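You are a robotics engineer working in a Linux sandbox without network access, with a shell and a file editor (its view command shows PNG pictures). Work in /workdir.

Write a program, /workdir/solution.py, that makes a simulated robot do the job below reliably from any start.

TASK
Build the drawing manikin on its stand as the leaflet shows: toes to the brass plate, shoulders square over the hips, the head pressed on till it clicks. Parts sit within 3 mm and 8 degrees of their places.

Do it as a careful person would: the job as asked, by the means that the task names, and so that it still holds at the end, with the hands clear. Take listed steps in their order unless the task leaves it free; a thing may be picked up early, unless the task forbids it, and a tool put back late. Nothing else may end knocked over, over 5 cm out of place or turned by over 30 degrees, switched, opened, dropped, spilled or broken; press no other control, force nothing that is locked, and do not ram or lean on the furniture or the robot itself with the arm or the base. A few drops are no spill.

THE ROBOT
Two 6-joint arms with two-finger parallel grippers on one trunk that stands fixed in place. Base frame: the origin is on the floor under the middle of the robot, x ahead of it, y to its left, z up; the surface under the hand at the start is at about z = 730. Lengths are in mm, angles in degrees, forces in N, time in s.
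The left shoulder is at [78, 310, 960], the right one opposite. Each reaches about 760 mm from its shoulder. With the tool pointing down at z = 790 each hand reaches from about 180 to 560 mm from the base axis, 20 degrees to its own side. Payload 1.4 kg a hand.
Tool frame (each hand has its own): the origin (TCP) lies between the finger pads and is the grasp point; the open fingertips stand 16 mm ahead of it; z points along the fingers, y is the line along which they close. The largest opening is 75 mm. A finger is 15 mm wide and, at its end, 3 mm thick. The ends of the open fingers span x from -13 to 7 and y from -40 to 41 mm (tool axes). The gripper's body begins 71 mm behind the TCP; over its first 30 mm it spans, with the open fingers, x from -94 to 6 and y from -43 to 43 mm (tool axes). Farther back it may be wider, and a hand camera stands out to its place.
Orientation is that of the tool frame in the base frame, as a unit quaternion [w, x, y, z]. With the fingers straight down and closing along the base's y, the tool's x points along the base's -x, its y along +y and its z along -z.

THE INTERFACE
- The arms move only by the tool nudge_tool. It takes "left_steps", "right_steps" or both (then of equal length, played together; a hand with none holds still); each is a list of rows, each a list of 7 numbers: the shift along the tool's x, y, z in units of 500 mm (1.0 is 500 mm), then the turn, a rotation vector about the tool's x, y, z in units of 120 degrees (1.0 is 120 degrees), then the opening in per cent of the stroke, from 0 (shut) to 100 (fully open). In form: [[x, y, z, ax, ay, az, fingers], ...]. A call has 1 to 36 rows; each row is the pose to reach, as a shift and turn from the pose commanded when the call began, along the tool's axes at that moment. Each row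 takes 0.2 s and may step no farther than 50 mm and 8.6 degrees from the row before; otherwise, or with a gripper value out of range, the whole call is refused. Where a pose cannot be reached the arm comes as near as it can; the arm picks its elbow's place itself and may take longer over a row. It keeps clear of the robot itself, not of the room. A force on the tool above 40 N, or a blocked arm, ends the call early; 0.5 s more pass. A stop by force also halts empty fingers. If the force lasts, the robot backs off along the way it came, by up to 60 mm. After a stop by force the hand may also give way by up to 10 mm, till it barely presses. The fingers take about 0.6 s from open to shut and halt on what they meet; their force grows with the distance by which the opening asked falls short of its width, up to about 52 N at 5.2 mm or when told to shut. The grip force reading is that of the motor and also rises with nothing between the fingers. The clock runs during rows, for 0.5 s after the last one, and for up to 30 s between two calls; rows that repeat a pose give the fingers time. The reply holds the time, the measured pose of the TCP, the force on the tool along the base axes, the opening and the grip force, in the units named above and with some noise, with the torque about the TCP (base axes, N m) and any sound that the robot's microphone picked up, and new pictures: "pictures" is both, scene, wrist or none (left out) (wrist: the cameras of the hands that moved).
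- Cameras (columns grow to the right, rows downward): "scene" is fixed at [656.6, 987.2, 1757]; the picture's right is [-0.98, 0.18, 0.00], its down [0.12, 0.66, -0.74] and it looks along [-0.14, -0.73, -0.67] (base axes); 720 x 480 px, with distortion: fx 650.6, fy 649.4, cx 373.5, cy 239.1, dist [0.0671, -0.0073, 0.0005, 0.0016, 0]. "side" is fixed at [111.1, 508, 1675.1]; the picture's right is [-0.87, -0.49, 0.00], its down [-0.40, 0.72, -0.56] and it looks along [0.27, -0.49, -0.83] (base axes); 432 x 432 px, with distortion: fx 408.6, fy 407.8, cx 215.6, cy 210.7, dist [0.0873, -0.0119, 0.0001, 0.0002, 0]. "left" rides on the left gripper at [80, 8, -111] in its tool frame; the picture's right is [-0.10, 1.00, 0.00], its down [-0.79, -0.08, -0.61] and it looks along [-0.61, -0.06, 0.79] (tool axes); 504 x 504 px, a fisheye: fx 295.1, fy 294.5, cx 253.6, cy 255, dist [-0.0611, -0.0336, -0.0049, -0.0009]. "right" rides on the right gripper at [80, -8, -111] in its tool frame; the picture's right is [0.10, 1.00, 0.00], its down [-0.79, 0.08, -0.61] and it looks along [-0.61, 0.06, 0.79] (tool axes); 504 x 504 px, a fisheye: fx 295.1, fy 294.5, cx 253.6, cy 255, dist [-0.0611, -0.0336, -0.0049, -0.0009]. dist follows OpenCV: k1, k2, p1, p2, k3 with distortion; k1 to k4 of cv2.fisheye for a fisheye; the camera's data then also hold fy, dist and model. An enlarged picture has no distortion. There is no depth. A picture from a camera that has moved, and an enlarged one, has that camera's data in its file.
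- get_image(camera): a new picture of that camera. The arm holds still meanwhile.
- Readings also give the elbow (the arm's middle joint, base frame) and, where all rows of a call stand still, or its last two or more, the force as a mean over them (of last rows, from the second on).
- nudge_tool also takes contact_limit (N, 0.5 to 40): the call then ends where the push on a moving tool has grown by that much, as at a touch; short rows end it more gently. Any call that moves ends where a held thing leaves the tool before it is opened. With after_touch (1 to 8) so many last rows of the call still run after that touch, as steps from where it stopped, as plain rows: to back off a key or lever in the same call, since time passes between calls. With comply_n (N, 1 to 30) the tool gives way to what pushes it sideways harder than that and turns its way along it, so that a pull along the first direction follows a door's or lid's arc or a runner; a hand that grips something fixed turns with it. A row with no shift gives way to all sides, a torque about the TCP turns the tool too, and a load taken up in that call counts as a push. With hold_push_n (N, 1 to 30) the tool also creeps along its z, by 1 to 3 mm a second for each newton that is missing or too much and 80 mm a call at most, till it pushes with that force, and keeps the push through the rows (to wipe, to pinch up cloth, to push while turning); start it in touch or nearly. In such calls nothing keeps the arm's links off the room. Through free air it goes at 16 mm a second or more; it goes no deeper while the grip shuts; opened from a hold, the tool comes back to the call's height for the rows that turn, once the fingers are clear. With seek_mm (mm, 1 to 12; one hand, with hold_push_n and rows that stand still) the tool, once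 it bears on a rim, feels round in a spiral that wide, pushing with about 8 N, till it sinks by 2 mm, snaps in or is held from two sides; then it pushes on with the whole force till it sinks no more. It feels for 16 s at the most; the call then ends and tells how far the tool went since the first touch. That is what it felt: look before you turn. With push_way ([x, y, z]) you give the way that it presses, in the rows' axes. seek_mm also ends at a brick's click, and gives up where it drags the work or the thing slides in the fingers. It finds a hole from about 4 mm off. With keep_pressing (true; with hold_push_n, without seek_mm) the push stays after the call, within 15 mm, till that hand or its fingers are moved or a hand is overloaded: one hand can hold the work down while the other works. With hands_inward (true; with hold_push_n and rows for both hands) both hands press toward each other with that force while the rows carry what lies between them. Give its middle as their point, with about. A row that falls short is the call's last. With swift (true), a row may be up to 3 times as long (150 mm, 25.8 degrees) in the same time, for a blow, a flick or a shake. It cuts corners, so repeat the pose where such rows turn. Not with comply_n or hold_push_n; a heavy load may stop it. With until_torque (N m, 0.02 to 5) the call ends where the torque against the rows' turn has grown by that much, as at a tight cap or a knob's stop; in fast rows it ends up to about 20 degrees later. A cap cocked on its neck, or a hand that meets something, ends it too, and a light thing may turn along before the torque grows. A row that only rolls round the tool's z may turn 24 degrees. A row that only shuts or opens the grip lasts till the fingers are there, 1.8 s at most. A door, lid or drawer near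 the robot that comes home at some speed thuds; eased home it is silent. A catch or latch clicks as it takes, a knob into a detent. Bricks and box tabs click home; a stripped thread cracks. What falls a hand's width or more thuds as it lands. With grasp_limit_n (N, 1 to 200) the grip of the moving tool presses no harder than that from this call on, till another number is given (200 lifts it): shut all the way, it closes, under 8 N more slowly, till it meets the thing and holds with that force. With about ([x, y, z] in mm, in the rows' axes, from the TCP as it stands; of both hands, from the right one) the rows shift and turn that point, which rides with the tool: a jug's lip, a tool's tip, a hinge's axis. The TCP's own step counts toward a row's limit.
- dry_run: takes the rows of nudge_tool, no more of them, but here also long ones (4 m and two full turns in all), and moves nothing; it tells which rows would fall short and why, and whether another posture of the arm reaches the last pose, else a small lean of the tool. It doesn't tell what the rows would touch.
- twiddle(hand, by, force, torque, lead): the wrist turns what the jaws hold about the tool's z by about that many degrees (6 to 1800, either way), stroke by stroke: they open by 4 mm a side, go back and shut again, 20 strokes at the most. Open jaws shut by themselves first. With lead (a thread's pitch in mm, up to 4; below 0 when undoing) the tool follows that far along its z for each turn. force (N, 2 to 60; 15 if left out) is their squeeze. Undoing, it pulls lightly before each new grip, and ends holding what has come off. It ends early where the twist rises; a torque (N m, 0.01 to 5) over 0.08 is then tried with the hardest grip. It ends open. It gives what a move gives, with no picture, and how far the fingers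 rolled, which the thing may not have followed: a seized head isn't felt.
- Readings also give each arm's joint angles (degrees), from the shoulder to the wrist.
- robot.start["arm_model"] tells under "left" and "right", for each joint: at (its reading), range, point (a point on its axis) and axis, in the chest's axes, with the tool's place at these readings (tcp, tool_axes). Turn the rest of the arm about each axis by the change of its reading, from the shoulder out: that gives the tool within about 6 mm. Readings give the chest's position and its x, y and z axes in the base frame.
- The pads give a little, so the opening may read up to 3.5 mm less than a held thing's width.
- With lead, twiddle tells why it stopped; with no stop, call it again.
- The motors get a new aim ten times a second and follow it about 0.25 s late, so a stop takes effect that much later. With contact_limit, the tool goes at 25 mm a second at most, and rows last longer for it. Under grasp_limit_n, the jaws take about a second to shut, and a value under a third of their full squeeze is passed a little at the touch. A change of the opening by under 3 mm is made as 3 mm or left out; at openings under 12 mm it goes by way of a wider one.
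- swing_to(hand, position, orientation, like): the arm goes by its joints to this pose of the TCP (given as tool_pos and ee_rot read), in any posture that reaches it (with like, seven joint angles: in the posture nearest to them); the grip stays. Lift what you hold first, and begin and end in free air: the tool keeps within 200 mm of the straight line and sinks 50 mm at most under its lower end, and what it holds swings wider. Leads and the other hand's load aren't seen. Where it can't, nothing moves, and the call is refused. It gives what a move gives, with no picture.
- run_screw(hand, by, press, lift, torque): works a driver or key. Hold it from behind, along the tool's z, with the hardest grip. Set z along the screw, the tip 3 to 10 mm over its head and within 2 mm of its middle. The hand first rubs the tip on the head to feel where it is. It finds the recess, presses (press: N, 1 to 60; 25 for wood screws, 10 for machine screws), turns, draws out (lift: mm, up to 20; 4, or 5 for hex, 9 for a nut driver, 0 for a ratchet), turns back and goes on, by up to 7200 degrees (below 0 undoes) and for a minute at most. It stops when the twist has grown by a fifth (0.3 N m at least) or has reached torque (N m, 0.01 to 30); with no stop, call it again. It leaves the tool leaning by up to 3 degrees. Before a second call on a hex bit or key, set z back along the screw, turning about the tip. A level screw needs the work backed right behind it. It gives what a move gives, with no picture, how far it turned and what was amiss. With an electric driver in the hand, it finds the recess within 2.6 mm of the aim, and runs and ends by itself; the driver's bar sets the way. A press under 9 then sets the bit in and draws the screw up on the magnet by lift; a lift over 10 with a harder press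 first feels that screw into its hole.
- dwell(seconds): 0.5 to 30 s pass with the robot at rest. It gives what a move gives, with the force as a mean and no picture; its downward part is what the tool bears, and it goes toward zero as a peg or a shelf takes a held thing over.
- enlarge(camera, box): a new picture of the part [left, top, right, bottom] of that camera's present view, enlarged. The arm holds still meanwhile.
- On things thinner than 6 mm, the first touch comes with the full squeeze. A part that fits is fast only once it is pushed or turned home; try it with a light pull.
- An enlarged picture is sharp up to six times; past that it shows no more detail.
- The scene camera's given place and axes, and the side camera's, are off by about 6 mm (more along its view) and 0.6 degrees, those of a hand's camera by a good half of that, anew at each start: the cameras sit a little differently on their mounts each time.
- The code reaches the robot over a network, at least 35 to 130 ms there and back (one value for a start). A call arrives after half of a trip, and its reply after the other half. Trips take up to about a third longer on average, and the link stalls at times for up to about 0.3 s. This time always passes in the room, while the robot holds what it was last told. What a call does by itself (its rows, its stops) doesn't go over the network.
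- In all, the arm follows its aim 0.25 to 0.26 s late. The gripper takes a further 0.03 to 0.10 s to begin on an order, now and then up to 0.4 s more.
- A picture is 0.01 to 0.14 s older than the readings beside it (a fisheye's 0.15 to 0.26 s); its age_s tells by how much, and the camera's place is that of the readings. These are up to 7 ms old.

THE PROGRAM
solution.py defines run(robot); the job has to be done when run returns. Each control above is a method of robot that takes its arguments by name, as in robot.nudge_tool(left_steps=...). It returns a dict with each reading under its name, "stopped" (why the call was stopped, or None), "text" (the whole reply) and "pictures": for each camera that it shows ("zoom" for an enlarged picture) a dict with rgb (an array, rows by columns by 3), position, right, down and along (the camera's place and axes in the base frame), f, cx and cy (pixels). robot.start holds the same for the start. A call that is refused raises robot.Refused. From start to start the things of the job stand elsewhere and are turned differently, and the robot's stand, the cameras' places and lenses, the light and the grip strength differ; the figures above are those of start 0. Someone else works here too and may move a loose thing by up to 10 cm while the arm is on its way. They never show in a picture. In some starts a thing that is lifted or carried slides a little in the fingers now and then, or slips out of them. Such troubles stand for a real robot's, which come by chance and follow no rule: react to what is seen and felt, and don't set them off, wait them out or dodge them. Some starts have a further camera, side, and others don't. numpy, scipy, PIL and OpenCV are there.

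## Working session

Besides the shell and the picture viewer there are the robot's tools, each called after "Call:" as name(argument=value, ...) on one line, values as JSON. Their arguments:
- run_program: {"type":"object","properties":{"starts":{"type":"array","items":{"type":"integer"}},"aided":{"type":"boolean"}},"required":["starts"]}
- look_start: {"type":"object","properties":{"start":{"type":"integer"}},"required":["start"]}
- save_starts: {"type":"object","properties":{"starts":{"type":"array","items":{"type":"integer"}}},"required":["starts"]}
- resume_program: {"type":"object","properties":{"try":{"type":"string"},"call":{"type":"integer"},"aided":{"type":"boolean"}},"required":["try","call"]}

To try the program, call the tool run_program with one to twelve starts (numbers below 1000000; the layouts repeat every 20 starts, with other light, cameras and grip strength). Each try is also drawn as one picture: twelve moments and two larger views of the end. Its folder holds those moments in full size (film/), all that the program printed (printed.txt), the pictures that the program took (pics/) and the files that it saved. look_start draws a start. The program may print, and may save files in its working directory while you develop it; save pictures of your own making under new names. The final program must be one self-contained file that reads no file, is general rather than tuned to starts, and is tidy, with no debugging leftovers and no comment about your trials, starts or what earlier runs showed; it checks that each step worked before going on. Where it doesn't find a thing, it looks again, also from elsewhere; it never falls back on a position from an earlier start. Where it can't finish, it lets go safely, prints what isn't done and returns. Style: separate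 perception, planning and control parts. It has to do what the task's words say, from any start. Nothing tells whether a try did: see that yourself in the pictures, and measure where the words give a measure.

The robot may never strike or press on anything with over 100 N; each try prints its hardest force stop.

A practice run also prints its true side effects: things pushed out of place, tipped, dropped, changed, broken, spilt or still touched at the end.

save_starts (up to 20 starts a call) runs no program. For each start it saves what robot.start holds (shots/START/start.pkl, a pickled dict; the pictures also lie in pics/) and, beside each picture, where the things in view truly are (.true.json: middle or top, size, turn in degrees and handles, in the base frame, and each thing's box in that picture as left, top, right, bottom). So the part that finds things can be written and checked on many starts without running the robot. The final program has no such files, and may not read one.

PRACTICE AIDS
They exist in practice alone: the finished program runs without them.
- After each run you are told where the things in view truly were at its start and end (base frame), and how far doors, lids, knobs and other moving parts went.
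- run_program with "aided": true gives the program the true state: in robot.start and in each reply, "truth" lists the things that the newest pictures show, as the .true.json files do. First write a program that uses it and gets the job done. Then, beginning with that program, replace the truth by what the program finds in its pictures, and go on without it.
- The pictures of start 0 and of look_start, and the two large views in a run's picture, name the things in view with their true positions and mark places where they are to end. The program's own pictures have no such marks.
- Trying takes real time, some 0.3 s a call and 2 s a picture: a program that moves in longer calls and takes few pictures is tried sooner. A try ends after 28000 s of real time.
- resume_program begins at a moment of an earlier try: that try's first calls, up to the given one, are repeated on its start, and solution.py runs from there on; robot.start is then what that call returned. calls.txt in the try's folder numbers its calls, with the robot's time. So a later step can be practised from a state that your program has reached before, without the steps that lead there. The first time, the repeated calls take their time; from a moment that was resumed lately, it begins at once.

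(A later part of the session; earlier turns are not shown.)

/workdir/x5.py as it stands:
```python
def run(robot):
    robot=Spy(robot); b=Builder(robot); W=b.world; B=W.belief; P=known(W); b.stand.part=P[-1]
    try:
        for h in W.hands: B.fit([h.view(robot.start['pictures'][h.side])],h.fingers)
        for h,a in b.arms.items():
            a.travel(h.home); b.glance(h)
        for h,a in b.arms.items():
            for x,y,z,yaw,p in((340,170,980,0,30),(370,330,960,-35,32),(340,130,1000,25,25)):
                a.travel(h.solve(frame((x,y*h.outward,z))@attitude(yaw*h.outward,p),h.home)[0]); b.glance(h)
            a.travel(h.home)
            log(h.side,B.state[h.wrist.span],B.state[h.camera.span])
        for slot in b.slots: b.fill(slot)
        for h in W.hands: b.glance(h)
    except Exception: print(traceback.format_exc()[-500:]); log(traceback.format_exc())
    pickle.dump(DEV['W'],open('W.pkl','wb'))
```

```bash
cd /workdir && ls && wc -l src/*.py dev*.py x5.py && cat src/a_geom.py src/b_model.py
```

```text
P1.json
__pycache__
ba.py
build.sh
campo.pkl
dev.py
devlib.py
devrun.py
fing.py
fr.py
kfit.py
kin0.py
lib0.py
lib1.py
mont.py
old
pics
plot.py
runs
s1.txt
s2.txt
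sba.json
sba.py
shapes_fit.py
shots
solution.py
src
start0
t1.py
t2.py
t3.py
t4.py
t5.py
v
x1.py
x2.py
x3.py
x4.py
x5.py
   94 src/a_geom.py
  209 src/b_model.py
  203 src/c_vision.py
  268 src/d_belief.py
   19 src/e_world.py
  260 src/f_plan.py
  129 src/g_arm.py
  166 src/h_job.py
   25 dev.py
   17 devlib.py
   67 devrun.py
   15 x5.py
 1472 total
import itertools

import cv2
import numpy as np
from scipy.spatial import cKDTree
from scipy.spatial.transform import Rotation

# ======================================================================================
# Geometry. Frames are 4x4 matrices, or stacks of them; lengths in mm, angles in degrees.
# ======================================================================================

RAD = np.pi / 180
X, Y, Z = np.eye(3)
inv = np.linalg.inv


def frame(at=(0, 0, 0), turn=(0, 0, 0)):
    """The frame with this origin and rotation vector."""
    at, turn = np.broadcast_arrays(np.asarray(at, float), np.asarray(turn, float))
    T = np.zeros(at.shape[:-1] + (4, 4))
    T[..., :3, :3] = Rotation.from_rotvec(turn.reshape(-1, 3) * RAD).as_matrix().reshape(at.shape + (3,))
    T[..., :3, 3] = at
    T[..., 3, 3] = 1
    return T


def turned(axis, angle):
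    return frame(turn=np.multiply.outer(angle, axis))


def moved(axis, length):
    return frame(np.multiply.outer(length, axis))


def twist(T):
    """Shift and rotation vector of a frame."""
    turn = Rotation.from_matrix(T[..., :3, :3].reshape(-1, 3, 3)).as_rotvec(degrees=True)
    return np.concatenate([T[..., :3, 3], turn.reshape(T.shape[:-2] + (3,))], -1)


def apply(T, points):
    return np.asarray(points, float) @ T[:3, :3].T + T[:3, 3]


def origin(T):
    return T[..., :3, 3]


def norm(v):
    return np.linalg.norm(v, axis=-1)


def unit(v):
    return v / np.maximum(norm(v), 1e-9)[..., None]


def ramp(x, low, high):
    """0 at low, 1 at high."""
    return np.clip((x - low) / (high - low), 0, 1)


def adjoint(T):
    """Carries a small motion given in frame T into the frame that T is given in."""
    R = T[:3, :3]
    A = np.zeros((6, 6))
    A[:3, :3] = A[3:, 3:] = R
    A[:3, 3:] = np.cross(origin(T), R.T).T * RAD
    return A


def difference(T, goal):
    """Shift and turn, along the base axes, from a frame to a goal."""
    return np.concatenate([origin(goal) - origin(T), twist(goal @ inv(T))[..., 3:]], -1)


def between(T, goal, shares):
    steps = np.multiply.outer(shares, difference(T, goal))
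    out = frame(turn=steps[..., 3:]) @ T
    out[..., :3, 3] = origin(T) + steps[..., :3]
    return out


def heading(T):
    return np.arctan2(T[..., 1, 0], T[..., 0, 0]) / RAD


def tilt(T):
    return np.arccos(np.clip(T[..., 2, 2], -1, 1)) / RAD


def wrap(angle, period=360):
    return (angle + period / 2) % period - period / 2


# ======================================================================================
# Models: the shapes of the manikin's parts and of the gripper, and the arm's kinematics.
# ======================================================================================

WOOD, STEEL, WALNUT, BRASS, DARK = range(5)


class Shape:
    """A solid made of lofts, each a stack of closed rings of one material."""

    def __init__(self, *lofts, spacing=3.5):
        points, edges, sides, normals, centres, materials, skin = [], [], [], [], [], [], []
        self.cells = []
        first_point = first_face = 0
        for rings, material in lofts:
            count, around = rings.shape[:2]
            ends = [np.broadcast_to(ring.mean(0), (1, around, 3)) for ring in (rings[0], rings[-1])]
            capped = np.concatenate([ends[0], rings, ends[1]])
            a, d = capped[:-1], capped[1:]
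            b, c = np.roll(a, -1, 1), np.roll(d, -1, 1)
            normal = unit(np.cross(c - a, d - b)).reshape(-1, 3)
            centre = ((a + b + c + d) / 4).reshape(-1, 3)
            point = np.arange(count * around).reshape(count, around)
            face = np.arange((count + 1) * around).reshape(count + 1, around)
            edge = np.c_[np.r_[point.ravel(), point[:-1].ravel()],
                         np.r_[np.roll(point, -1, 1).ravel(), point[1:].ravel()]]
            side = np.c_[np.r_[face[:-1].ravel(), np.roll(face[1:-1], 1, 1).ravel()],
                         np.r_[face[1:].ravel(), face[1:-1].ravel()]]
            convex = ((centre[side[:, 1]] - centre[side[:, 0]])
                      * (normal[side[:, 1]] - normal[side[:, 0]])).sum(1) > -1e-9
            points.append(rings.reshape(-1, 3))
            edges.append(edge[convex] + first_point)
            sides.append(side[convex] + first_face)
            normals.append(normal)
            centres.append(centre)
            materials.append(np.full(convex.sum(), material))
            skin.append(capped)
            self.cells += [(first_point + i * around, first_point + (i + 2) * around, material)
                           for i in range(count - 1)]
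            first_point += point.size
            first_face += face.size
        self.points, self.edges, self.sides, self.normals, self.centres, self.materials = map(
            np.concatenate, (points, edges, sides, normals, centres, materials))
        self.middle = (self.points.max(0) + self.points.min(0)) / 2
        self.skin = np.concatenate([covering(rings, spacing) for rings in skin])


def covering(rings, spacing):
    """Points about evenly spread over a loft."""
    def filled(rows):
        longest = norm(np.diff(rows, axis=0)).max(1)
        return np.concatenate([np.linspace(a, b, int(length / spacing * 2) + 1, endpoint=False)
                               for a, b, length in zip(rows, rows[1:], longest)])

    rings = filled(rings).swapaxes(0, 1)
    points = filled(np.r_[rings, rings[:1]]).reshape(-1, 3)
    return points[np.unique(np.round(points / spacing), axis=0, return_index=True)[1]]


def loft(profile, material=WOOD, square=2.0, at=np.eye(4), around=28):
    """Rings from rows (z, radius) or (z, half depth, half width); square is the superellipse's power."""
    profile = np.asarray(profile, float)
    angle = (np.arange(around) + 0.5) * 2 * np.pi / around
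    x, y = (np.sign(f) * np.abs(f) ** (2 / np.reshape(square, (-1, 1))) for f in (np.cos(angle), np.sin(angle)))
    rings = np.stack([profile[:, 1:2] * x, profile[:, -1:] * y, profile[:, :1] * np.ones(around)], -1)
    return apply(at, rings), material


def ball(centre, radius, low, high, at=np.eye(4)):
    """The slice of a sphere between two heights."""
    angle = np.linspace(*np.arcsin(np.clip((np.array([low, high]) - centre) / radius, -0.995, 0.995)), 8)
    return loft(np.c_[centre + radius * np.sin(angle), radius * np.cos(angle)], at=at)


def pin(seat, length=14):
    return loft([(0, 3), (length - 1.2, 3), (length, 1.8)], STEEL, at=seat, around=16)


def block(sections, material=DARK):
    """Rectangular rings from rows (z, least x, most x, least y, most y)."""
    return np.array([[(x0, y0, z), (x1, y0, z), (x1, y1, z), (x0, y1, z)]
                     for z, x0, x1, y0, y1 in sections], float), material


class Kind:
    """A kind of part. Its origin is the mouth of its socket, z runs up the socket and x to its back.

    seats: where the next parts' origins come to lie. pin: how far the pins stand out from them.
    period: the turn about z after which it looks the same (0 if round).
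    grips: rows (height, how far beyond the TCP its axis lies, width, yaws of the hand or None for any).
    """

    def __init__(self, name, lofts, seats=(), pin_length=14, period=0, grips=()):
        self.name, self.seats, self.pin, self.period, self.grips = name, seats, pin_length, period, grips
        self.shape = Shape(*lofts, *(pin(seat, pin_length) for seat in seats if pin_length))


SHOULDERS = [frame((0, side * 39.0, 52.3), (-side * 30, 0, 0)) for side in (1, -1)]
STAND = Kind("stand", [loft([(6, 60), (17.7, 60), (22.1, 54.7)], WALNUT, around=64),
                       block([(z, -49, -37, -20, 20) for z in (22.1, 22.6)], BRASS)],
             seats=[frame((0, side * 17.7, 22.1)) for side in (1, -1)], period=360)
SHIN = Kind("shin", [loft([(0, 8.92), (15.6, 8.95), (22.3, 7.08), (40.5, 8.86), (57.9, 11.05), (70, 9.67)]),
                     ball(78.13, 9.98, 70, 86),
                     loft([(6.2, 3, 6), (7, 4.75, 7.75), (8.7, 5.5, 8.5), (29.5, 5.5, 8.5), (31.2, 4.75, 7.75),
                           (32, 3, 6)], square=5, at=frame((0, 0, 5.5), (0, -90, 0)))],
            seats=[moved(Z, 86)], period=360, grips=[(58, 2, 22, None), (58, 8, 22, None)])
THIGH = Kind("thigh", [loft([(0, 9.22), (26.8, 12.05), (51.9, 13.5), (62, 11.54)]), ball(69.26, 11.64, 62, 78.4)],
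             seats=[moved(Z, 78.4)], grips=[(49, 2, 27, None), (49, 8, 27, None)])
HIPS = Kind("hips", [loft([(0, 17.04, 29.3), (5.85, 18.46, 32.07), (15.67, 19.13, 31.13), (36.18, 14.29, 25.91)],
                          square=2.49, around=40)],
            seats=[moved(Z, 36.2)], pin_length=34, period=180,
            grips=[(17, 4, 63, (0, 180)), (17, 4, 38, (90, -90))])
WAIST = Kind("waist", [loft([(0, 13.17), (4.9, 15.38), (8.7, 16), (13.5, 15.36), (18.08, 13.2)])],
             seats=[moved(Z, 18.1)], pin_length=0, grips=[(13, 8, 32, None)])
CHEST = Kind("chest", [loft([(0, 14.22, 22.8), (23.76, 18.99, 29.42), (44.78, 20.16, 31.68), (58.7, 18.17, 28.08),
                             (64.24, 8.14, 15.9)], square=2.6, around=40),
                       loft([(64.24, 7.16), (71.8, 7.16)]),
                       *(ball(0, 10.89, -10.89, 7.67, at=shoulder) for shoulder in SHOULDERS)],
             seats=[shoulder @ moved(Z, 7.67) for shoulder in SHOULDERS] + [moved(Z, 71.8)], period=180,
             grips=[(46, 4, 40, (90, -90, 82, -82))])
HEAD = Kind("head", [loft([(0, 7.07), (3.3, 9.83), (15.78, 14.41), (29.27, 16.09), (37.87, 12.74), (41.24, 8.61),
                           (43.79, 3.18)])], grips=[(26, 2, 32, None)])
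UPPER_ARM = Kind("upper arm", [loft([(0, 8.44), (16.6, 9.78), (42.3, 8.15)]), ball(49.1, 7.96, 42.3, 55)],
                 seats=[moved(Z, 55)], grips=[(28, 2, 19, None)])
FOREARM = Kind("forearm", [loft([(0, 7.66), (14, 8.28), (41.8, 5.94)])],
               seats=[moved(Z, 41.8)], grips=[(25, 3, 16, None)])
HAND = Kind("hand", [loft([(0, 6.09), (4.8, 7), (15.85, 6.7)]),
                     loft([(13.85, 2.75, 6.31), (22.2, 5.12, 10.42), (34.16, 5, 10.1), (43.66, 3.17, 5.61)])],
            period=180, grips=[(28, 2, 10, (90, -90)), (28, 2, 21, (0, 180))])

# The gripper, in the tool's frame. Rows of the finger: z, least x, most x, thickness.
FINGER_ROWS = [(-66, -91.5, 6, 24), (-50, -63.1, 5.9, 23.5), (-35, -43.4, 5.3, 17.9), (-20, -32.3, 6, 10.7),
               (-6, -23.4, 5.5, 6.6), (6, -14.7, 6.2, 4.3), (13, -8.1, 6.8, 2.5), (15.7, -5.7, 4, 2.4)]
FINGERS = {side: Shape(block([(z, x0, x1, *sorted((side * 0.4, side * thick))) for z, x0, x1, thick in FINGER_ROWS]),
                       spacing=5) for side in (1, -1)}
PALM = Shape(block([(z, -94, 6, -45, 45) for z in (-92, -64)]),
             loft([(-160, 31), (-92, 31)], DARK, at=moved(X, -44), around=12),
             block([(z, -14, 66, -9, 9) for z in (-117, -105)]),
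             block([(z, 66, 96, -22, 22) for z in (-127, -97)]), spacing=10)
STROKE = 75.0


class Linkage:
    """The six joints of one arm. Every method also takes stacks of joint angles or frames."""

    MOVING = [0, 1, 3, 4, 5, 6]

    def __init__(self, start, side):
        model = start["arm_model"][side]
        chest = frame(start["chest position"])
        chest[:3, :3] = Rotation.from_matrix(np.transpose(start["chest axes"])).as_matrix()
        self.zero, limits, points, axes = (np.array(model[key], float)[self.MOVING]
                                           for key in ("at", "range", "point", "axis"))
        self.low, self.high = limits.T
        self.points, self.axes = apply(chest, points), unit(axes @ chest[:3, :3].T)
        self.screws = np.zeros((6, 4, 4))
        self.screws[:, :3, :3] = np.cross(np.eye(3), self.axes[:, None])
        self.screws[:, :3, 3] = np.cross(self.points, self.axes)
        tool = frame(model["tcp"])
        tool[:3, :3] = Rotation.from_matrix(np.transpose(model["tool_axes"])).as_matrix()
        self.tool = chest @ tool

    def chain(self, joints):
        """The tool's frame, and a point on and the direction of each joint's axis."""
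        T = np.broadcast_to(np.eye(4), joints.shape[:-1] + (4, 4))
        points, axes = [], []
        for i, screw in enumerate(self.screws):
            points.append(T[..., :3, :3] @ self.points[i] + origin(T))
            axes.append(T[..., :3, :3] @ self.axes[i])
            angle = (joints[..., i] - self.zero[i])[..., None, None] * RAD
            T = T @ (np.eye(4) + np.sin(angle) * screw + (1 - np.cos(angle)) * (screw @ screw))
        return T @ self.tool, np.stack(points, -2), np.stack(axes, -2)

    def pose(self, joints):
        return self.chain(joints)[0]

    def jacobian(self, joints, point=(0, 0, 0)):
        """How a point of the tool shifts and turns, along the base axes, per degree of each joint."""
        T, points, axes = self.chain(joints)
        arm = origin(T @ frame(point))[..., None, :] - points
        return np.concatenate([np.cross(axes, arm) * RAD, axes], -1).swapaxes(-1, -2)

    def load(self, joints):
        """Roughly the torque (N m) that the arm's own weight puts on each joint."""
        T, points, axes = self.chain(joints)
        masses = np.array([0, 0.45, 0.5, 0.4, 0.35, 0.7])
        centres = points.copy()
        centres[..., 1:3, :] = (points[..., 1:3, :] + points[..., 2:4, :]) / 2
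        centres[..., 5, :] = origin(T @ frame((-44, 0, -100)))
        carried = np.triu(np.ones((6, 6))) * masses
        moments = carried @ centres - carried.sum(1)[:, None] * points
        return (np.cross(moments, -9.81e-3 * Z) * axes).sum(-1)

    def solve(self, goal, seed, rounds=25):
        """Joint angles that bring the tool to the goal, and by how much they miss it."""
        joints = np.array(np.broadcast_to(seed, goal.shape[:-2] + (6,)))
        weight = np.array([1, 1, 1, 4, 4, 4])
        for _ in range(rounds):
            error = difference(self.pose(joints), goal) * weight
            if np.abs(error).max() < 2e-3:
                break
            J = self.jacobian(joints) * weight[:, None]
            Jt = J.swapaxes(-1, -2)
            step = np.linalg.solve(Jt @ J + 0.02 * np.eye(6), Jt @ error[..., None])[..., 0]
            step /= np.maximum(np.abs(step).max(-1, keepdims=True) / 20, 1)
            joints = np.clip(joints + step, self.low, self.high)
        return joints, norm(error)
```

```bash
cd /workdir && cat src/c_vision.py src/e_world.py
```

```text
# ======================================================================================
# Perception 1: finding the outlines of known shapes in a picture.
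# ======================================================================================


def chroma(rgb):
    """How warm and how red a colour is, whatever its brightness."""
    log = np.log(rgb + 4)
    return np.stack([log[..., 0] - log[..., 2], log[..., 0] - log[..., 1]], -1)


def sample(image, uv):
    flat = np.ascontiguousarray(uv.reshape(len(uv), -1, 2), np.float32)
    out = cv2.remap(image, flat, None, cv2.INTER_LINEAR, borderMode=cv2.BORDER_REPLICATE)
    return out.reshape(uv.shape[:-1] + image.shape[2:])


def camera_frame(picture):
    T = frame(picture["position"])
    T[:3, :3] = Rotation.from_matrix(np.c_[picture["right"], picture["down"], picture["along"]]).as_matrix()
    return T


class Lens:
    def __init__(self, picture):
        self.focal = np.array([picture["f"], picture.get("fy", picture["f"])])
        self.centre = np.array([picture["cx"], picture["cy"]])
        self.fisheye = np.asarray(picture["dist"]) if picture.get("model") == "fisheye" else None
        self.size = np.array(picture["rgb"].shape[1::-1])

    def bend(self, angle):
        return angle * np.polyval(np.r_[self.fisheye[::-1], 1], angle ** 2)

    def project(self, points):
        """Pixels of points in the camera's frame."""
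        if self.fisheye is None:
            flat = points[..., :2] / np.maximum(points[..., 2:], 1e-3)
        else:
            off = np.maximum(norm(points[..., :2]), 1e-9)
            flat = points[..., :2] * (self.bend(np.minimum(np.arctan2(off, points[..., 2]), 1.25)) / off)[..., None]
        return flat * self.focal + self.centre

    def sees(self, uv, margin=4):
        inside = ((uv > margin) & (uv < self.size - 1 - margin)).all(-1)
        if self.fisheye is not None:
            inside &= norm(uv - self.centre) < 0.92 * self.focal[0] - margin
        return inside


class View:
    """A picture, the camera that took it, and how much each pixel looks like each material."""

    def __init__(self, picture, camera, grey):
        self.lens, self.camera = Lens(picture), camera
        self.rgb = cv2.GaussianBlur(picture["rgb"].astype(np.float32), (0, 0), 0.7)
        smooth = cv2.GaussianBlur(self.rgb, (0, 0), 0.8)
        warm, red = np.moveaxis(chroma(smooth) - np.float32(grey), -1, 0)
        hue = red - 0.39 * warm
        self.looks = {
            WOOD: ramp(warm, 0.18, 0.45) * ramp(hue, 0.13, 0.06) * ramp(hue, -0.17, -0.11),
            WALNUT: ramp(warm, 0.0, 0.2) * ramp(hue - 0.04 * warm, -0.01, 0.04),
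            BRASS: ramp(warm, 0.3, 0.5) * ramp(hue, -0.02, -0.1),
            DARK: -1.5 * np.log(np.minimum(smooth.mean(-1), 130) + 4),
        }


class Contour:
    """Points of one body's visible outline, in its own frame and in the picture, with outward normals."""

    def __init__(self, view, body, material, point, uv, normal):
        self.view, self.body = view, body
        self.material, self.point, self.uv, self.normal = material, point, uv, normal

    def motion(self):
        """The points' pixels now, and how far they go along their normals as the body moves."""
        T = inv(self.view.camera.pose) @ self.body.pose
        seen = apply(T, self.point)
        uv = self.view.lens.project(seen)
        slope = np.stack([((self.view.lens.project(seen + d) - uv) * self.normal).sum(1)
                          for d in np.eye(3) * 0.01], 1) / 0.01 @ T[:3, :3]
        return uv, np.c_[slope, np.cross(self.point, slope) * RAD]

    def best_shift(self, reach):
        """The shift in the picture that lays the outline best on the edges of its materials."""
        pick = np.linspace(0, len(self.uv) - 1, min(len(self.uv), 200)).astype(int)
        material, uv, normal = self.material[pick], self.uv[pick], self.normal[pick]
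        step = max(1.5, reach / 14)
        ticks = np.arange(-np.ceil(reach / step), np.ceil(reach / step) + 1) * step
        shifts = np.stack(np.meshgrid(ticks, ticks), -1).reshape(-1, 2)
        score = np.zeros(len(shifts))
        gap = 1.5 + step
        for kind in set(material) & set(self.view.looks):
            image = cv2.GaussianBlur(self.view.looks[kind], (0, 0), 0.5 * step)
            rows = material == kind
            at = uv[rows, None] + shifts
            edge = sample(image, at - gap * normal[rows, None]) - sample(image, at + gap * normal[rows, None])
            score += (edge * self.view.lens.sees(at, 0)).sum(0)
        score = (score + 1) * (1 - 0.2 * (norm(shifts) / reach) ** 2)
        return shifts[score.argmax()]

    def seek(self, reach, shift=(0, 0)):
        """Finds where along each normal the material ends, and how clear that edge is (0 to 1)."""
        view, normal, half = self.view, self.normal, 4
        steps = np.arange(-reach - half, reach + half + 1)
        line = (self.uv + shift)[:, None] + steps[None, :, None] * normal[:, None]
        lines = [line + side * (normal[:, ::-1] * [1, -1])[:, None] for side in (-1.2, 0, 1.2)]
        colour = sum(sample(view.rgb, part) for part in lines) / 3
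        look = np.zeros(colour.shape[:2])
        for kind in set(self.material) & set(view.looks):
            rows = self.material == kind
            look[rows] = sum(sample(view.looks[kind], part[rows]) for part in lines) / 3
        width = 2 * reach + 1
        inside = sum(look[:, i:i + width] for i in range(half - 1)) / (half - 1)
        outside = sum(look[:, i:i + width] for i in range(half + 2, 2 * half + 1)) / (half - 1)
        inside[self.material == STEEL] = 0.42
        jump = norm(colour[:, half + 1:half + 1 + width] - colour[:, half - 1:half - 1 + width])
        jump /= jump.max(1, keepdims=True) + 1e-6
        offsets = steps[half:-half]
        best = ((inside - outside) * (0.5 + 0.5 * jump) * (1 - 0.3 * (offsets / (reach + 1)) ** 2)).argmax(1)
        rows = np.arange(len(best))
        near = colour[rows[:, None], best[:, None] + np.arange(2 * half + 1)]
        contrast = near[:, -2:].mean(1) - near[:, :2].mean(1)
        slope = np.maximum((np.diff(near, axis=1) * unit(contrast)[:, None]).sum(-1), 0) ** 2
        fine = slope @ (np.arange(2 * half) - half + 0.5) / (slope.sum(1) + 1e-9)
        self.reach = reach
        self.merged = np.minimum(inside, outside)[:, reach] > 0.5
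        self.edge = self.uv + shift + (offsets[best] + fine)[:, None] * normal
        self.clear = (ramp((inside - outside)[rows, best], 0.25, 0.6) * ramp(norm(contrast), 5, 14)
                      * view.lens.sees(self.edge))


def hull(uv):
    return cv2.convexHull(np.round(uv * 8).astype(np.int32))


def paint(view, bodies):
    """What each pixel should show (8 times the body's index plus the material, or -1), and about how far off.

    Pins and the stand count as farther than they are, and the grippers as nearer, to be hidden or hide in doubt.
    """
    lens = view.lens
    labels = np.full(lens.size[::-1], -1, np.int16)
    depths = np.full(lens.size[::-1], 1e6, np.float32)
    cells = []
    for index, body in enumerate(bodies):
        points = apply(inv(view.camera.pose) @ body.pose, body.shape.points)
        uv = np.clip(lens.project(points), -2e4, 2e4)
        ahead = points[:, 2] > 0.2 * norm(points)
        if not ahead.any() or (uv[ahead].max(0) < 0).any() or (uv[ahead].min(0) > lens.size).any():
            continue
        for start, stop, material in body.shape.cells:
            if ahead[start:stop].all():
                depth = norm(points[start:stop].mean(0)) + {WALNUT: 90, STEEL: 30, DARK: -22}.get(material, 0)
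                cells.append((depth, index * 8 + material, hull(uv[start:stop])))
    for depth, label, corners in sorted(cells, key=lambda cell: -cell[0]):
        cv2.fillConvexPoly(labels, corners, label, shift=3)
        cv2.fillConvexPoly(depths, corners, float(depth), shift=3)
    return labels, depths


def contours(view, bodies, wanted, spacing=4.0):
    """The outlines of the wanted bodies, less what is hidden or stands before the same material."""
    lens = view.lens
    labels, depths = paint(view, bodies)
    fringe = cv2.dilate(np.uint8(labels % 8 == DARK), np.ones((int(lens.focal[0] / 30) | 1,) * 2, np.uint8))
    found = []
    for index in np.flatnonzero(np.bincount(labels[labels >= 0] // 8)):
        body = bodies[index]
        if body not in wanted:
            continue
        material, point, at, normal = rim(body.shape, inv(view.camera.pose) @ body.pose, lens, spacing)
        inner, outer, farther = (tuple(np.clip(np.round(at + step * normal), 0, lens.size - 1).astype(int).T[::-1])
                                 for step in (-1.5, 2.5, 5))
        keep = lens.sees(at, 6) & (labels[inner] == index * 8 + material) & ((material != STEEL) | (fringe[inner] == 0))
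        for beyond in (outer, farther):
            keep &= (depths[beyond] > depths[inner]) & ((labels[beyond] < 0) | (labels[beyond] % 8 != material))
        keep &= (labels[outer] // 8 != index) | (material == BRASS) | (material == STEEL)
        if keep.sum() >= 6:
            found.append(Contour(view, body, material[keep], point[keep], at[keep], normal[keep]))
    return found


def rim(shape, T, lens, spacing):
    """Evenly spaced points on the edges at which a shape turns away from the camera."""
    points = apply(T, shape.points)
    uv, ahead = np.clip(lens.project(points), -2e4, 2e4), points[:, 2] > 0.2 * norm(points)
    facing = ((origin(inv(T)) - shape.centres) * shape.normals).sum(1) > 0
    edge = np.flatnonzero((facing[shape.sides[:, 0]] != facing[shape.sides[:, 1]]) & ahead[shape.edges].all(1))
    ends = shape.edges[edge]
    length = np.minimum(norm(uv[ends[:, 1]] - uv[ends[:, 0]]), 1500) + 1e-6
    total = np.cumsum(length)
    spots = np.arange(spacing / 2, length.sum(), spacing)
    which = np.minimum(np.searchsorted(total, spots), len(edge) - 1)
    share = (1 - (total[which] - spots) / length[which])[:, None]
    edge, ends = edge[which], ends[which]
    start, stop = shape.points[ends[:, 0]], shape.points[ends[:, 1]]
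    point = start + (stop - start) * share
    at = lens.project(apply(T, point))
    normal = unit(lens.project(apply(T, point + 0.01 * (stop - start))) - at)[:, ::-1] * [1, -1]
    outward = lens.project(apply(T, point + 0.1 * shape.normals[shape.sides[edge]].sum(1))) - at
    return shape.materials[edge], point, at, normal * np.sign((normal * outward).sum(1))[:, None]


class World:
    """All that the program knows of the robot and of the parts."""

    def __init__(self, start):
        self.belief = Belief()
        self.hands = [Hand(self.belief, start, side) for side in ("left", "right")]
        self.board = self.belief.add(Node(None, moved(Z, 738)), [0, 0, 8, 0, 0, 0])
        self.parts = []
        self.back, self.span = np.inf, (-np.inf, np.inf)

    def other(self, hand):
        return self.hands[hand is self.hands[0]]

    def add(self, kind, rest, doubt):
        part = Part(kind, self.board, rest)
        self.parts.append(self.belief.add(part, part.unsure(doubt * ON_BOARD)))
        return part
```

```bash
cd /workdir && cat src/d_belief.py
```

```text
# ======================================================================================
# Perception 2: one Kalman filter over the parts' poses and the errors of arms and cameras.
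# ======================================================================================


class Node:
    """A frame that hangs on a parent: at its rest pose, but for an error that the filter estimates."""

    size = 6

    def __init__(self, parent=None, rest=np.eye(4), shape=None):
        self.parent, self.rest, self.shape = parent, rest, shape
        self.span = slice(0, 0)

    def local(self, error):
        """The pose on the parent, and how it moves with the error."""
        if not len(error):
            return self.rest, np.zeros((6, 0))
        return self.rest @ frame(error[:3], error[3:]), np.eye(6)


class Wrist(Node):
    """The tool as the joints give it, each of them off by an offset and by its sag under load."""

    size = 12

    def __init__(self, linkage):
        super().__init__()
        self.linkage, self.joints = linkage, linkage.zero

    def local(self, error):
        load = self.linkage.load(self.joints)
        joints = self.joints + error[:6] + error[6:] * load
        T = self.linkage.pose(joints)
        J = np.kron(np.eye(2), T[:3, :3].T) @ self.linkage.jacobian(joints)
        return T, np.c_[J, J * load]


class Belief:
    def __init__(self):
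        self.nodes, self.state, self.spread = [], np.zeros(0), np.zeros((0, 0))

    def add(self, node, doubt=None):
        """Takes a node in; without a doubt (standard deviations of its error) it is rigid on its parent."""
        if doubt is not None:
            node.span = slice(len(self.state), len(self.state) + node.size)
            self.state = np.pad(self.state, (0, node.size))
            self.spread = np.pad(self.spread, (0, node.size))
            self.spread[node.span, node.span] = np.diag(np.square(doubt))
        self.nodes.append(node)
        self.refresh()
        return node

    def refresh(self):
        """Gives each node its pose in the base frame, and its slope: how that moves with the state."""
        done = set()

        def settle(node):
            if node in done:
                return
            done.add(node)
            local, own = node.local(self.state[node.span])
            node.pose, node.slope = local, np.zeros((6, len(self.state)))
            if node.parent is not None:
                settle(node.parent)
                node.pose, node.slope = node.parent.pose @ local, adjoint(inv(local)) @ node.parent.slope
            node.slope[:, node.span] += own

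        for each in self.nodes:
            settle(each)

    def fade(self, node, doubt, keep=0.0):
        """Keeps only a share of what is known of a node's error, and tops its doubt up again."""
        keep = np.broadcast_to(keep, node.size)
        self.state[node.span] *= keep
        self.spread[node.span] *= keep[:, None]
        self.spread[:, node.span] *= keep
        self.spread[node.span, node.span] += np.diag((1 - keep ** 2) * np.square(doubt))
        self.refresh()

    def blur(self, node, doubt):
        """Allows for a motion of the node that was not seen."""
        self.spread[node.span, node.span] += np.diag(np.square(doubt))

    def hang(self, node, parent, rest, doubt):
        node.parent, node.rest = parent, rest
        self.fade(node, doubt)

    def save(self):
        return self.state.copy(), self.spread.copy()

    def restore(self, saved):
        self.state, self.spread = saved[0].copy(), saved[1].copy()
        self.refresh()

    def relative(self, node, other):
        """How a node moves with the state as seen from another, in its own axes."""
        return node.slope - adjoint(inv(node.pose) @ other.pose) @ other.slope

    def doubt(self, node, other):
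        slope = self.relative(node, other)
        return np.sqrt(np.abs(np.diag(slope @ self.spread @ slope.T)))

    def fit(self, views, wanted, rounds=5):
        """Lays the wanted bodies' outlines on the pictures' edges; tells how well each of them matches."""
        bodies = [node for node in self.nodes if node.shape is not None]
        start, prior = self.state.copy(), self.spread
        for turn in range(rounds):
            found = [contour for view in views for contour in contours(view, bodies, wanted)]
            for contour in found:
                rows = contour.motion()[1] @ self.relative(contour.body, contour.view.camera)
                play = 3 * np.sqrt(np.quantile(((rows @ prior) * rows).sum(1), 0.8))
                shift = contour.best_shift(min(play, 70)) if turn == 0 and play > 7 else (0, 0)
                contour.seek(int(max(3, min(play + 2, 14) * 0.72 ** turn)), shift)
                contour.offset = ((contour.edge - contour.uv - shift) * contour.normal).sum(1)
            for _ in range(3):
                H, g = np.zeros_like(prior), np.zeros_like(start)
                for contour in found:
                    slope = self.relative(contour.body, contour.view.camera)
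                    information, pull = evidence(contour)
                    H += slope.T @ information @ slope
                    g += slope.T @ pull
                spread = np.linalg.solve(np.eye(len(start)) + prior @ H, prior)
                self.state = start + spread @ (g + H @ (self.state - start))
                self.refresh()
                for contour in found:
                    contour.offset = ((contour.edge - contour.motion()[0]) * contour.normal).sum(1)
        self.spread = (spread + spread.T) / 2
        self.found = found
        return {body: match([contour for contour in found if contour.body is body]) for body in wanted}


def evidence(contour):
    """What a contour's edges tell about a small motion of its body, as information and pull.

    Stray edges count little, and so do errors that the whole outline shares: a shift or a swelling.
    """
    uv, rows = contour.motion()
    offset = ((contour.edge - uv) * contour.normal).sum(1)
    pixels_per_mm = np.median(norm(rows[:, :3]))
    noise = max(np.hypot(0.35, 0.1 * pixels_per_mm), (contour.reach - 2) / 4)
    weight = contour.clear / (1 + (contour.offset / (1.5 * noise)) ** 2) / noise ** 2 * min(1, 2 / pixels_per_mm)
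    rows = np.c_[rows, contour.normal, contour.material != STEEL, contour.material == STEEL]
    H, g = rows.T @ (rows * weight[:, None]), rows.T @ (weight * offset)
    shared = np.hypot([0.1, 0.1, 0.2, 0.5], np.array([0.04, 0.04, 0.05, 0.1]) * pixels_per_mm)
    lean = H[:6, 6:] @ inv(H[6:, 6:] + np.diag(shared ** -2.0))
    return H[:6, :6] - lean @ H[6:, :6], g[:6] - lean @ g[6:]


def match(found):
    """The share of a body's outline that lies on clear edges; little if little of it is in view."""
    hits = [(contour.clear * (np.abs(contour.offset) < 2))[(contour.material != STEEL) & ~contour.merged]
            for contour in found]
    hits = np.concatenate(hits + [np.zeros(0)])
    return hits.sum() / max(len(hits), 20)


ON_BOARD = np.array([1, 1, 0.1, 0.1, 0.1, 2])
LET_GO = np.array([0.4, 0.4, 3, 1.5, 1.5, 4])
JOSTLED = np.array([0.08, 0.08, 0.05, 0.25, 0.25, 0.6])
IN_HAND = np.array([1.5, 1.5, 1.5, 2.5, 2.5, 2.5])
TOOL_PLAY = np.array([0.7, 0.7, 0.7, 0.25, 0.25, 0.25])


class Part(Node):
    def __init__(self, kind, parent, rest):
        super().__init__(parent, rest, kind.shape)
        self.kind = kind

    def unsure(self, doubt):
        """The doubt without the turn that a round part does not show."""
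        return doubt * [1, 1, 1, 1, 1, self.kind.period > 0]


class Hand:
    """Where one arm's tool, fingers and camera truly are.

    The readings are the motors'. Pulled by their command, they run ahead of the links: by the gears' flex,
    and in the first joint, which no weight bears on, by its backlash.
    """

    FLEX = np.array([0.055, 0.055, 0.025, 0.03, 0.08, 0.08])
    BACKLASH = 0.15
    TAUT = 0.12

    def __init__(self, belief, start, side):
        self.belief, self.side = belief, side
        self.linkage = Linkage(start, side)
        picture = start["pictures"][side]
        self.lens = Lens(picture)
        self.grey = chroma(picture["rgb"][440:500, 200:300].reshape(-1, 3).mean(0))
        self.wrist = belief.add(Wrist(self.linkage), [1, 1, 1, 1.5, 1.5, 1.5, 0, 0.08, 0.2, 0.5, 0.5, 0])
        self.tool = belief.add(Node(self.wrist, shape=PALM), TOOL_PLAY)
        self.fingers = [belief.add(Node(self.tool, shape=shape)) for shape in FINGERS.values()]
        self.wrist.joints = self.command = self.read(start)
        mount = inv(self.linkage.pose(self.joints)) @ camera_frame(picture)
        self.camera = belief.add(Node(self.tool, mount), [3, 3, 3, 0.35, 0.35, 0.35])
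        self.held = None
        self.outward = 1 if side == "left" else -1
        self.home = self.linkage.solve(frame((340, 290 * self.outward, 1020)) @ turned(Y, 150), self.joints)[0]
        self.take(start)

    @property
    def joints(self):
        return self.wrist.joints

    def read(self, reply):
        """The joint angles, refined by the tool's pose, which is read more finely."""
        coarse = np.array(reply[self.side + "_joint angles"])[Linkage.MOVING]
        T = frame(reply[self.side + "_tool_pos"])
        T[:3, :3] = Rotation.from_quat(np.roll(reply[self.side + "_ee_rot"], -1)).as_matrix()
        weight = 1 / np.array([0.04] * 3 + [0.04] * 3)
        J = self.linkage.jacobian(coarse) * weight[:, None]
        error = difference(self.linkage.pose(coarse), T) * weight
        return coarse + np.linalg.solve(J.T @ J + np.eye(6) / 0.03 ** 2, J.T @ error)

    def take(self, reply):
        """Follows the readings of a reply."""
        motors = self.read(reply)
        self.pull = self.command - motors
        joints = motors - self.FLEX * self.pull
        if abs(self.pull[0]) > self.TAUT:
            joints[0] -= self.BACKLASH * np.sign(self.pull[0])
        else:
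            joints[0] = np.clip(self.joints[0], joints[0] - self.BACKLASH, joints[0] + self.BACKLASH)
        travel = np.abs(joints - self.joints).max()
        self.wrist.joints = joints
        self.width = reply[self.side + "_gripper_width"]
        for finger, side in zip(self.fingers, FINGERS):
            finger.rest = moved(Y, side * self.width / 2)
        self.belief.fade(self.tool, TOOL_PLAY, np.exp(-max(travel - 0.3, 0) / 30))

    def command_for(self, joints, pull):
        """The command that pulls so hard at links that stand at these angles."""
        command = joints + pull * (1 + self.FLEX)
        command[..., 0] += self.BACKLASH * np.clip(pull[0] / self.TAUT, -1, 1)
        return command

    def true_joints(self, joints):
        error = self.belief.state[self.wrist.span]
        return joints + error[:6] + error[6:] * self.linkage.load(joints)

    def tool_at(self, joints):
        return self.linkage.pose(self.true_joints(joints)) @ inv(self.wrist.pose) @ self.tool.pose

    def carried(self):
        """Points on what the hand holds, in the tool's frame."""
        if self.held is None:
            return np.zeros((0, 3))
        return apply(inv(self.tool.pose) @ self.held.pose, self.held.shape.skin)

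    def solve(self, goal, seed):
        """The joint readings at which the tool truly is at the goal, and by how much they miss it."""
        joints, miss = self.linkage.solve(goal @ inv(self.tool.pose) @ self.wrist.pose, self.true_joints(seed))
        return 2 * joints - self.true_joints(joints), miss

    def view(self, picture):
        return View(picture, self.camera, self.grey)

    def frame_around(self, points, margin=10):
        """The square of the camera's picture that holds these points."""
        uv = self.lens.project(apply(inv(self.camera.pose), points))
        low, high = np.clip(uv.min(0), 40, self.lens.size - 40), np.clip(uv.max(0), 40, self.lens.size - 40)
        half = np.clip((high - low).max() / 2 + margin, 42, 190)
        middle = np.clip((low + high) / 2, half, self.lens.size - half)
        return [int(value) for value in np.r_[middle - half, middle + half]]
```

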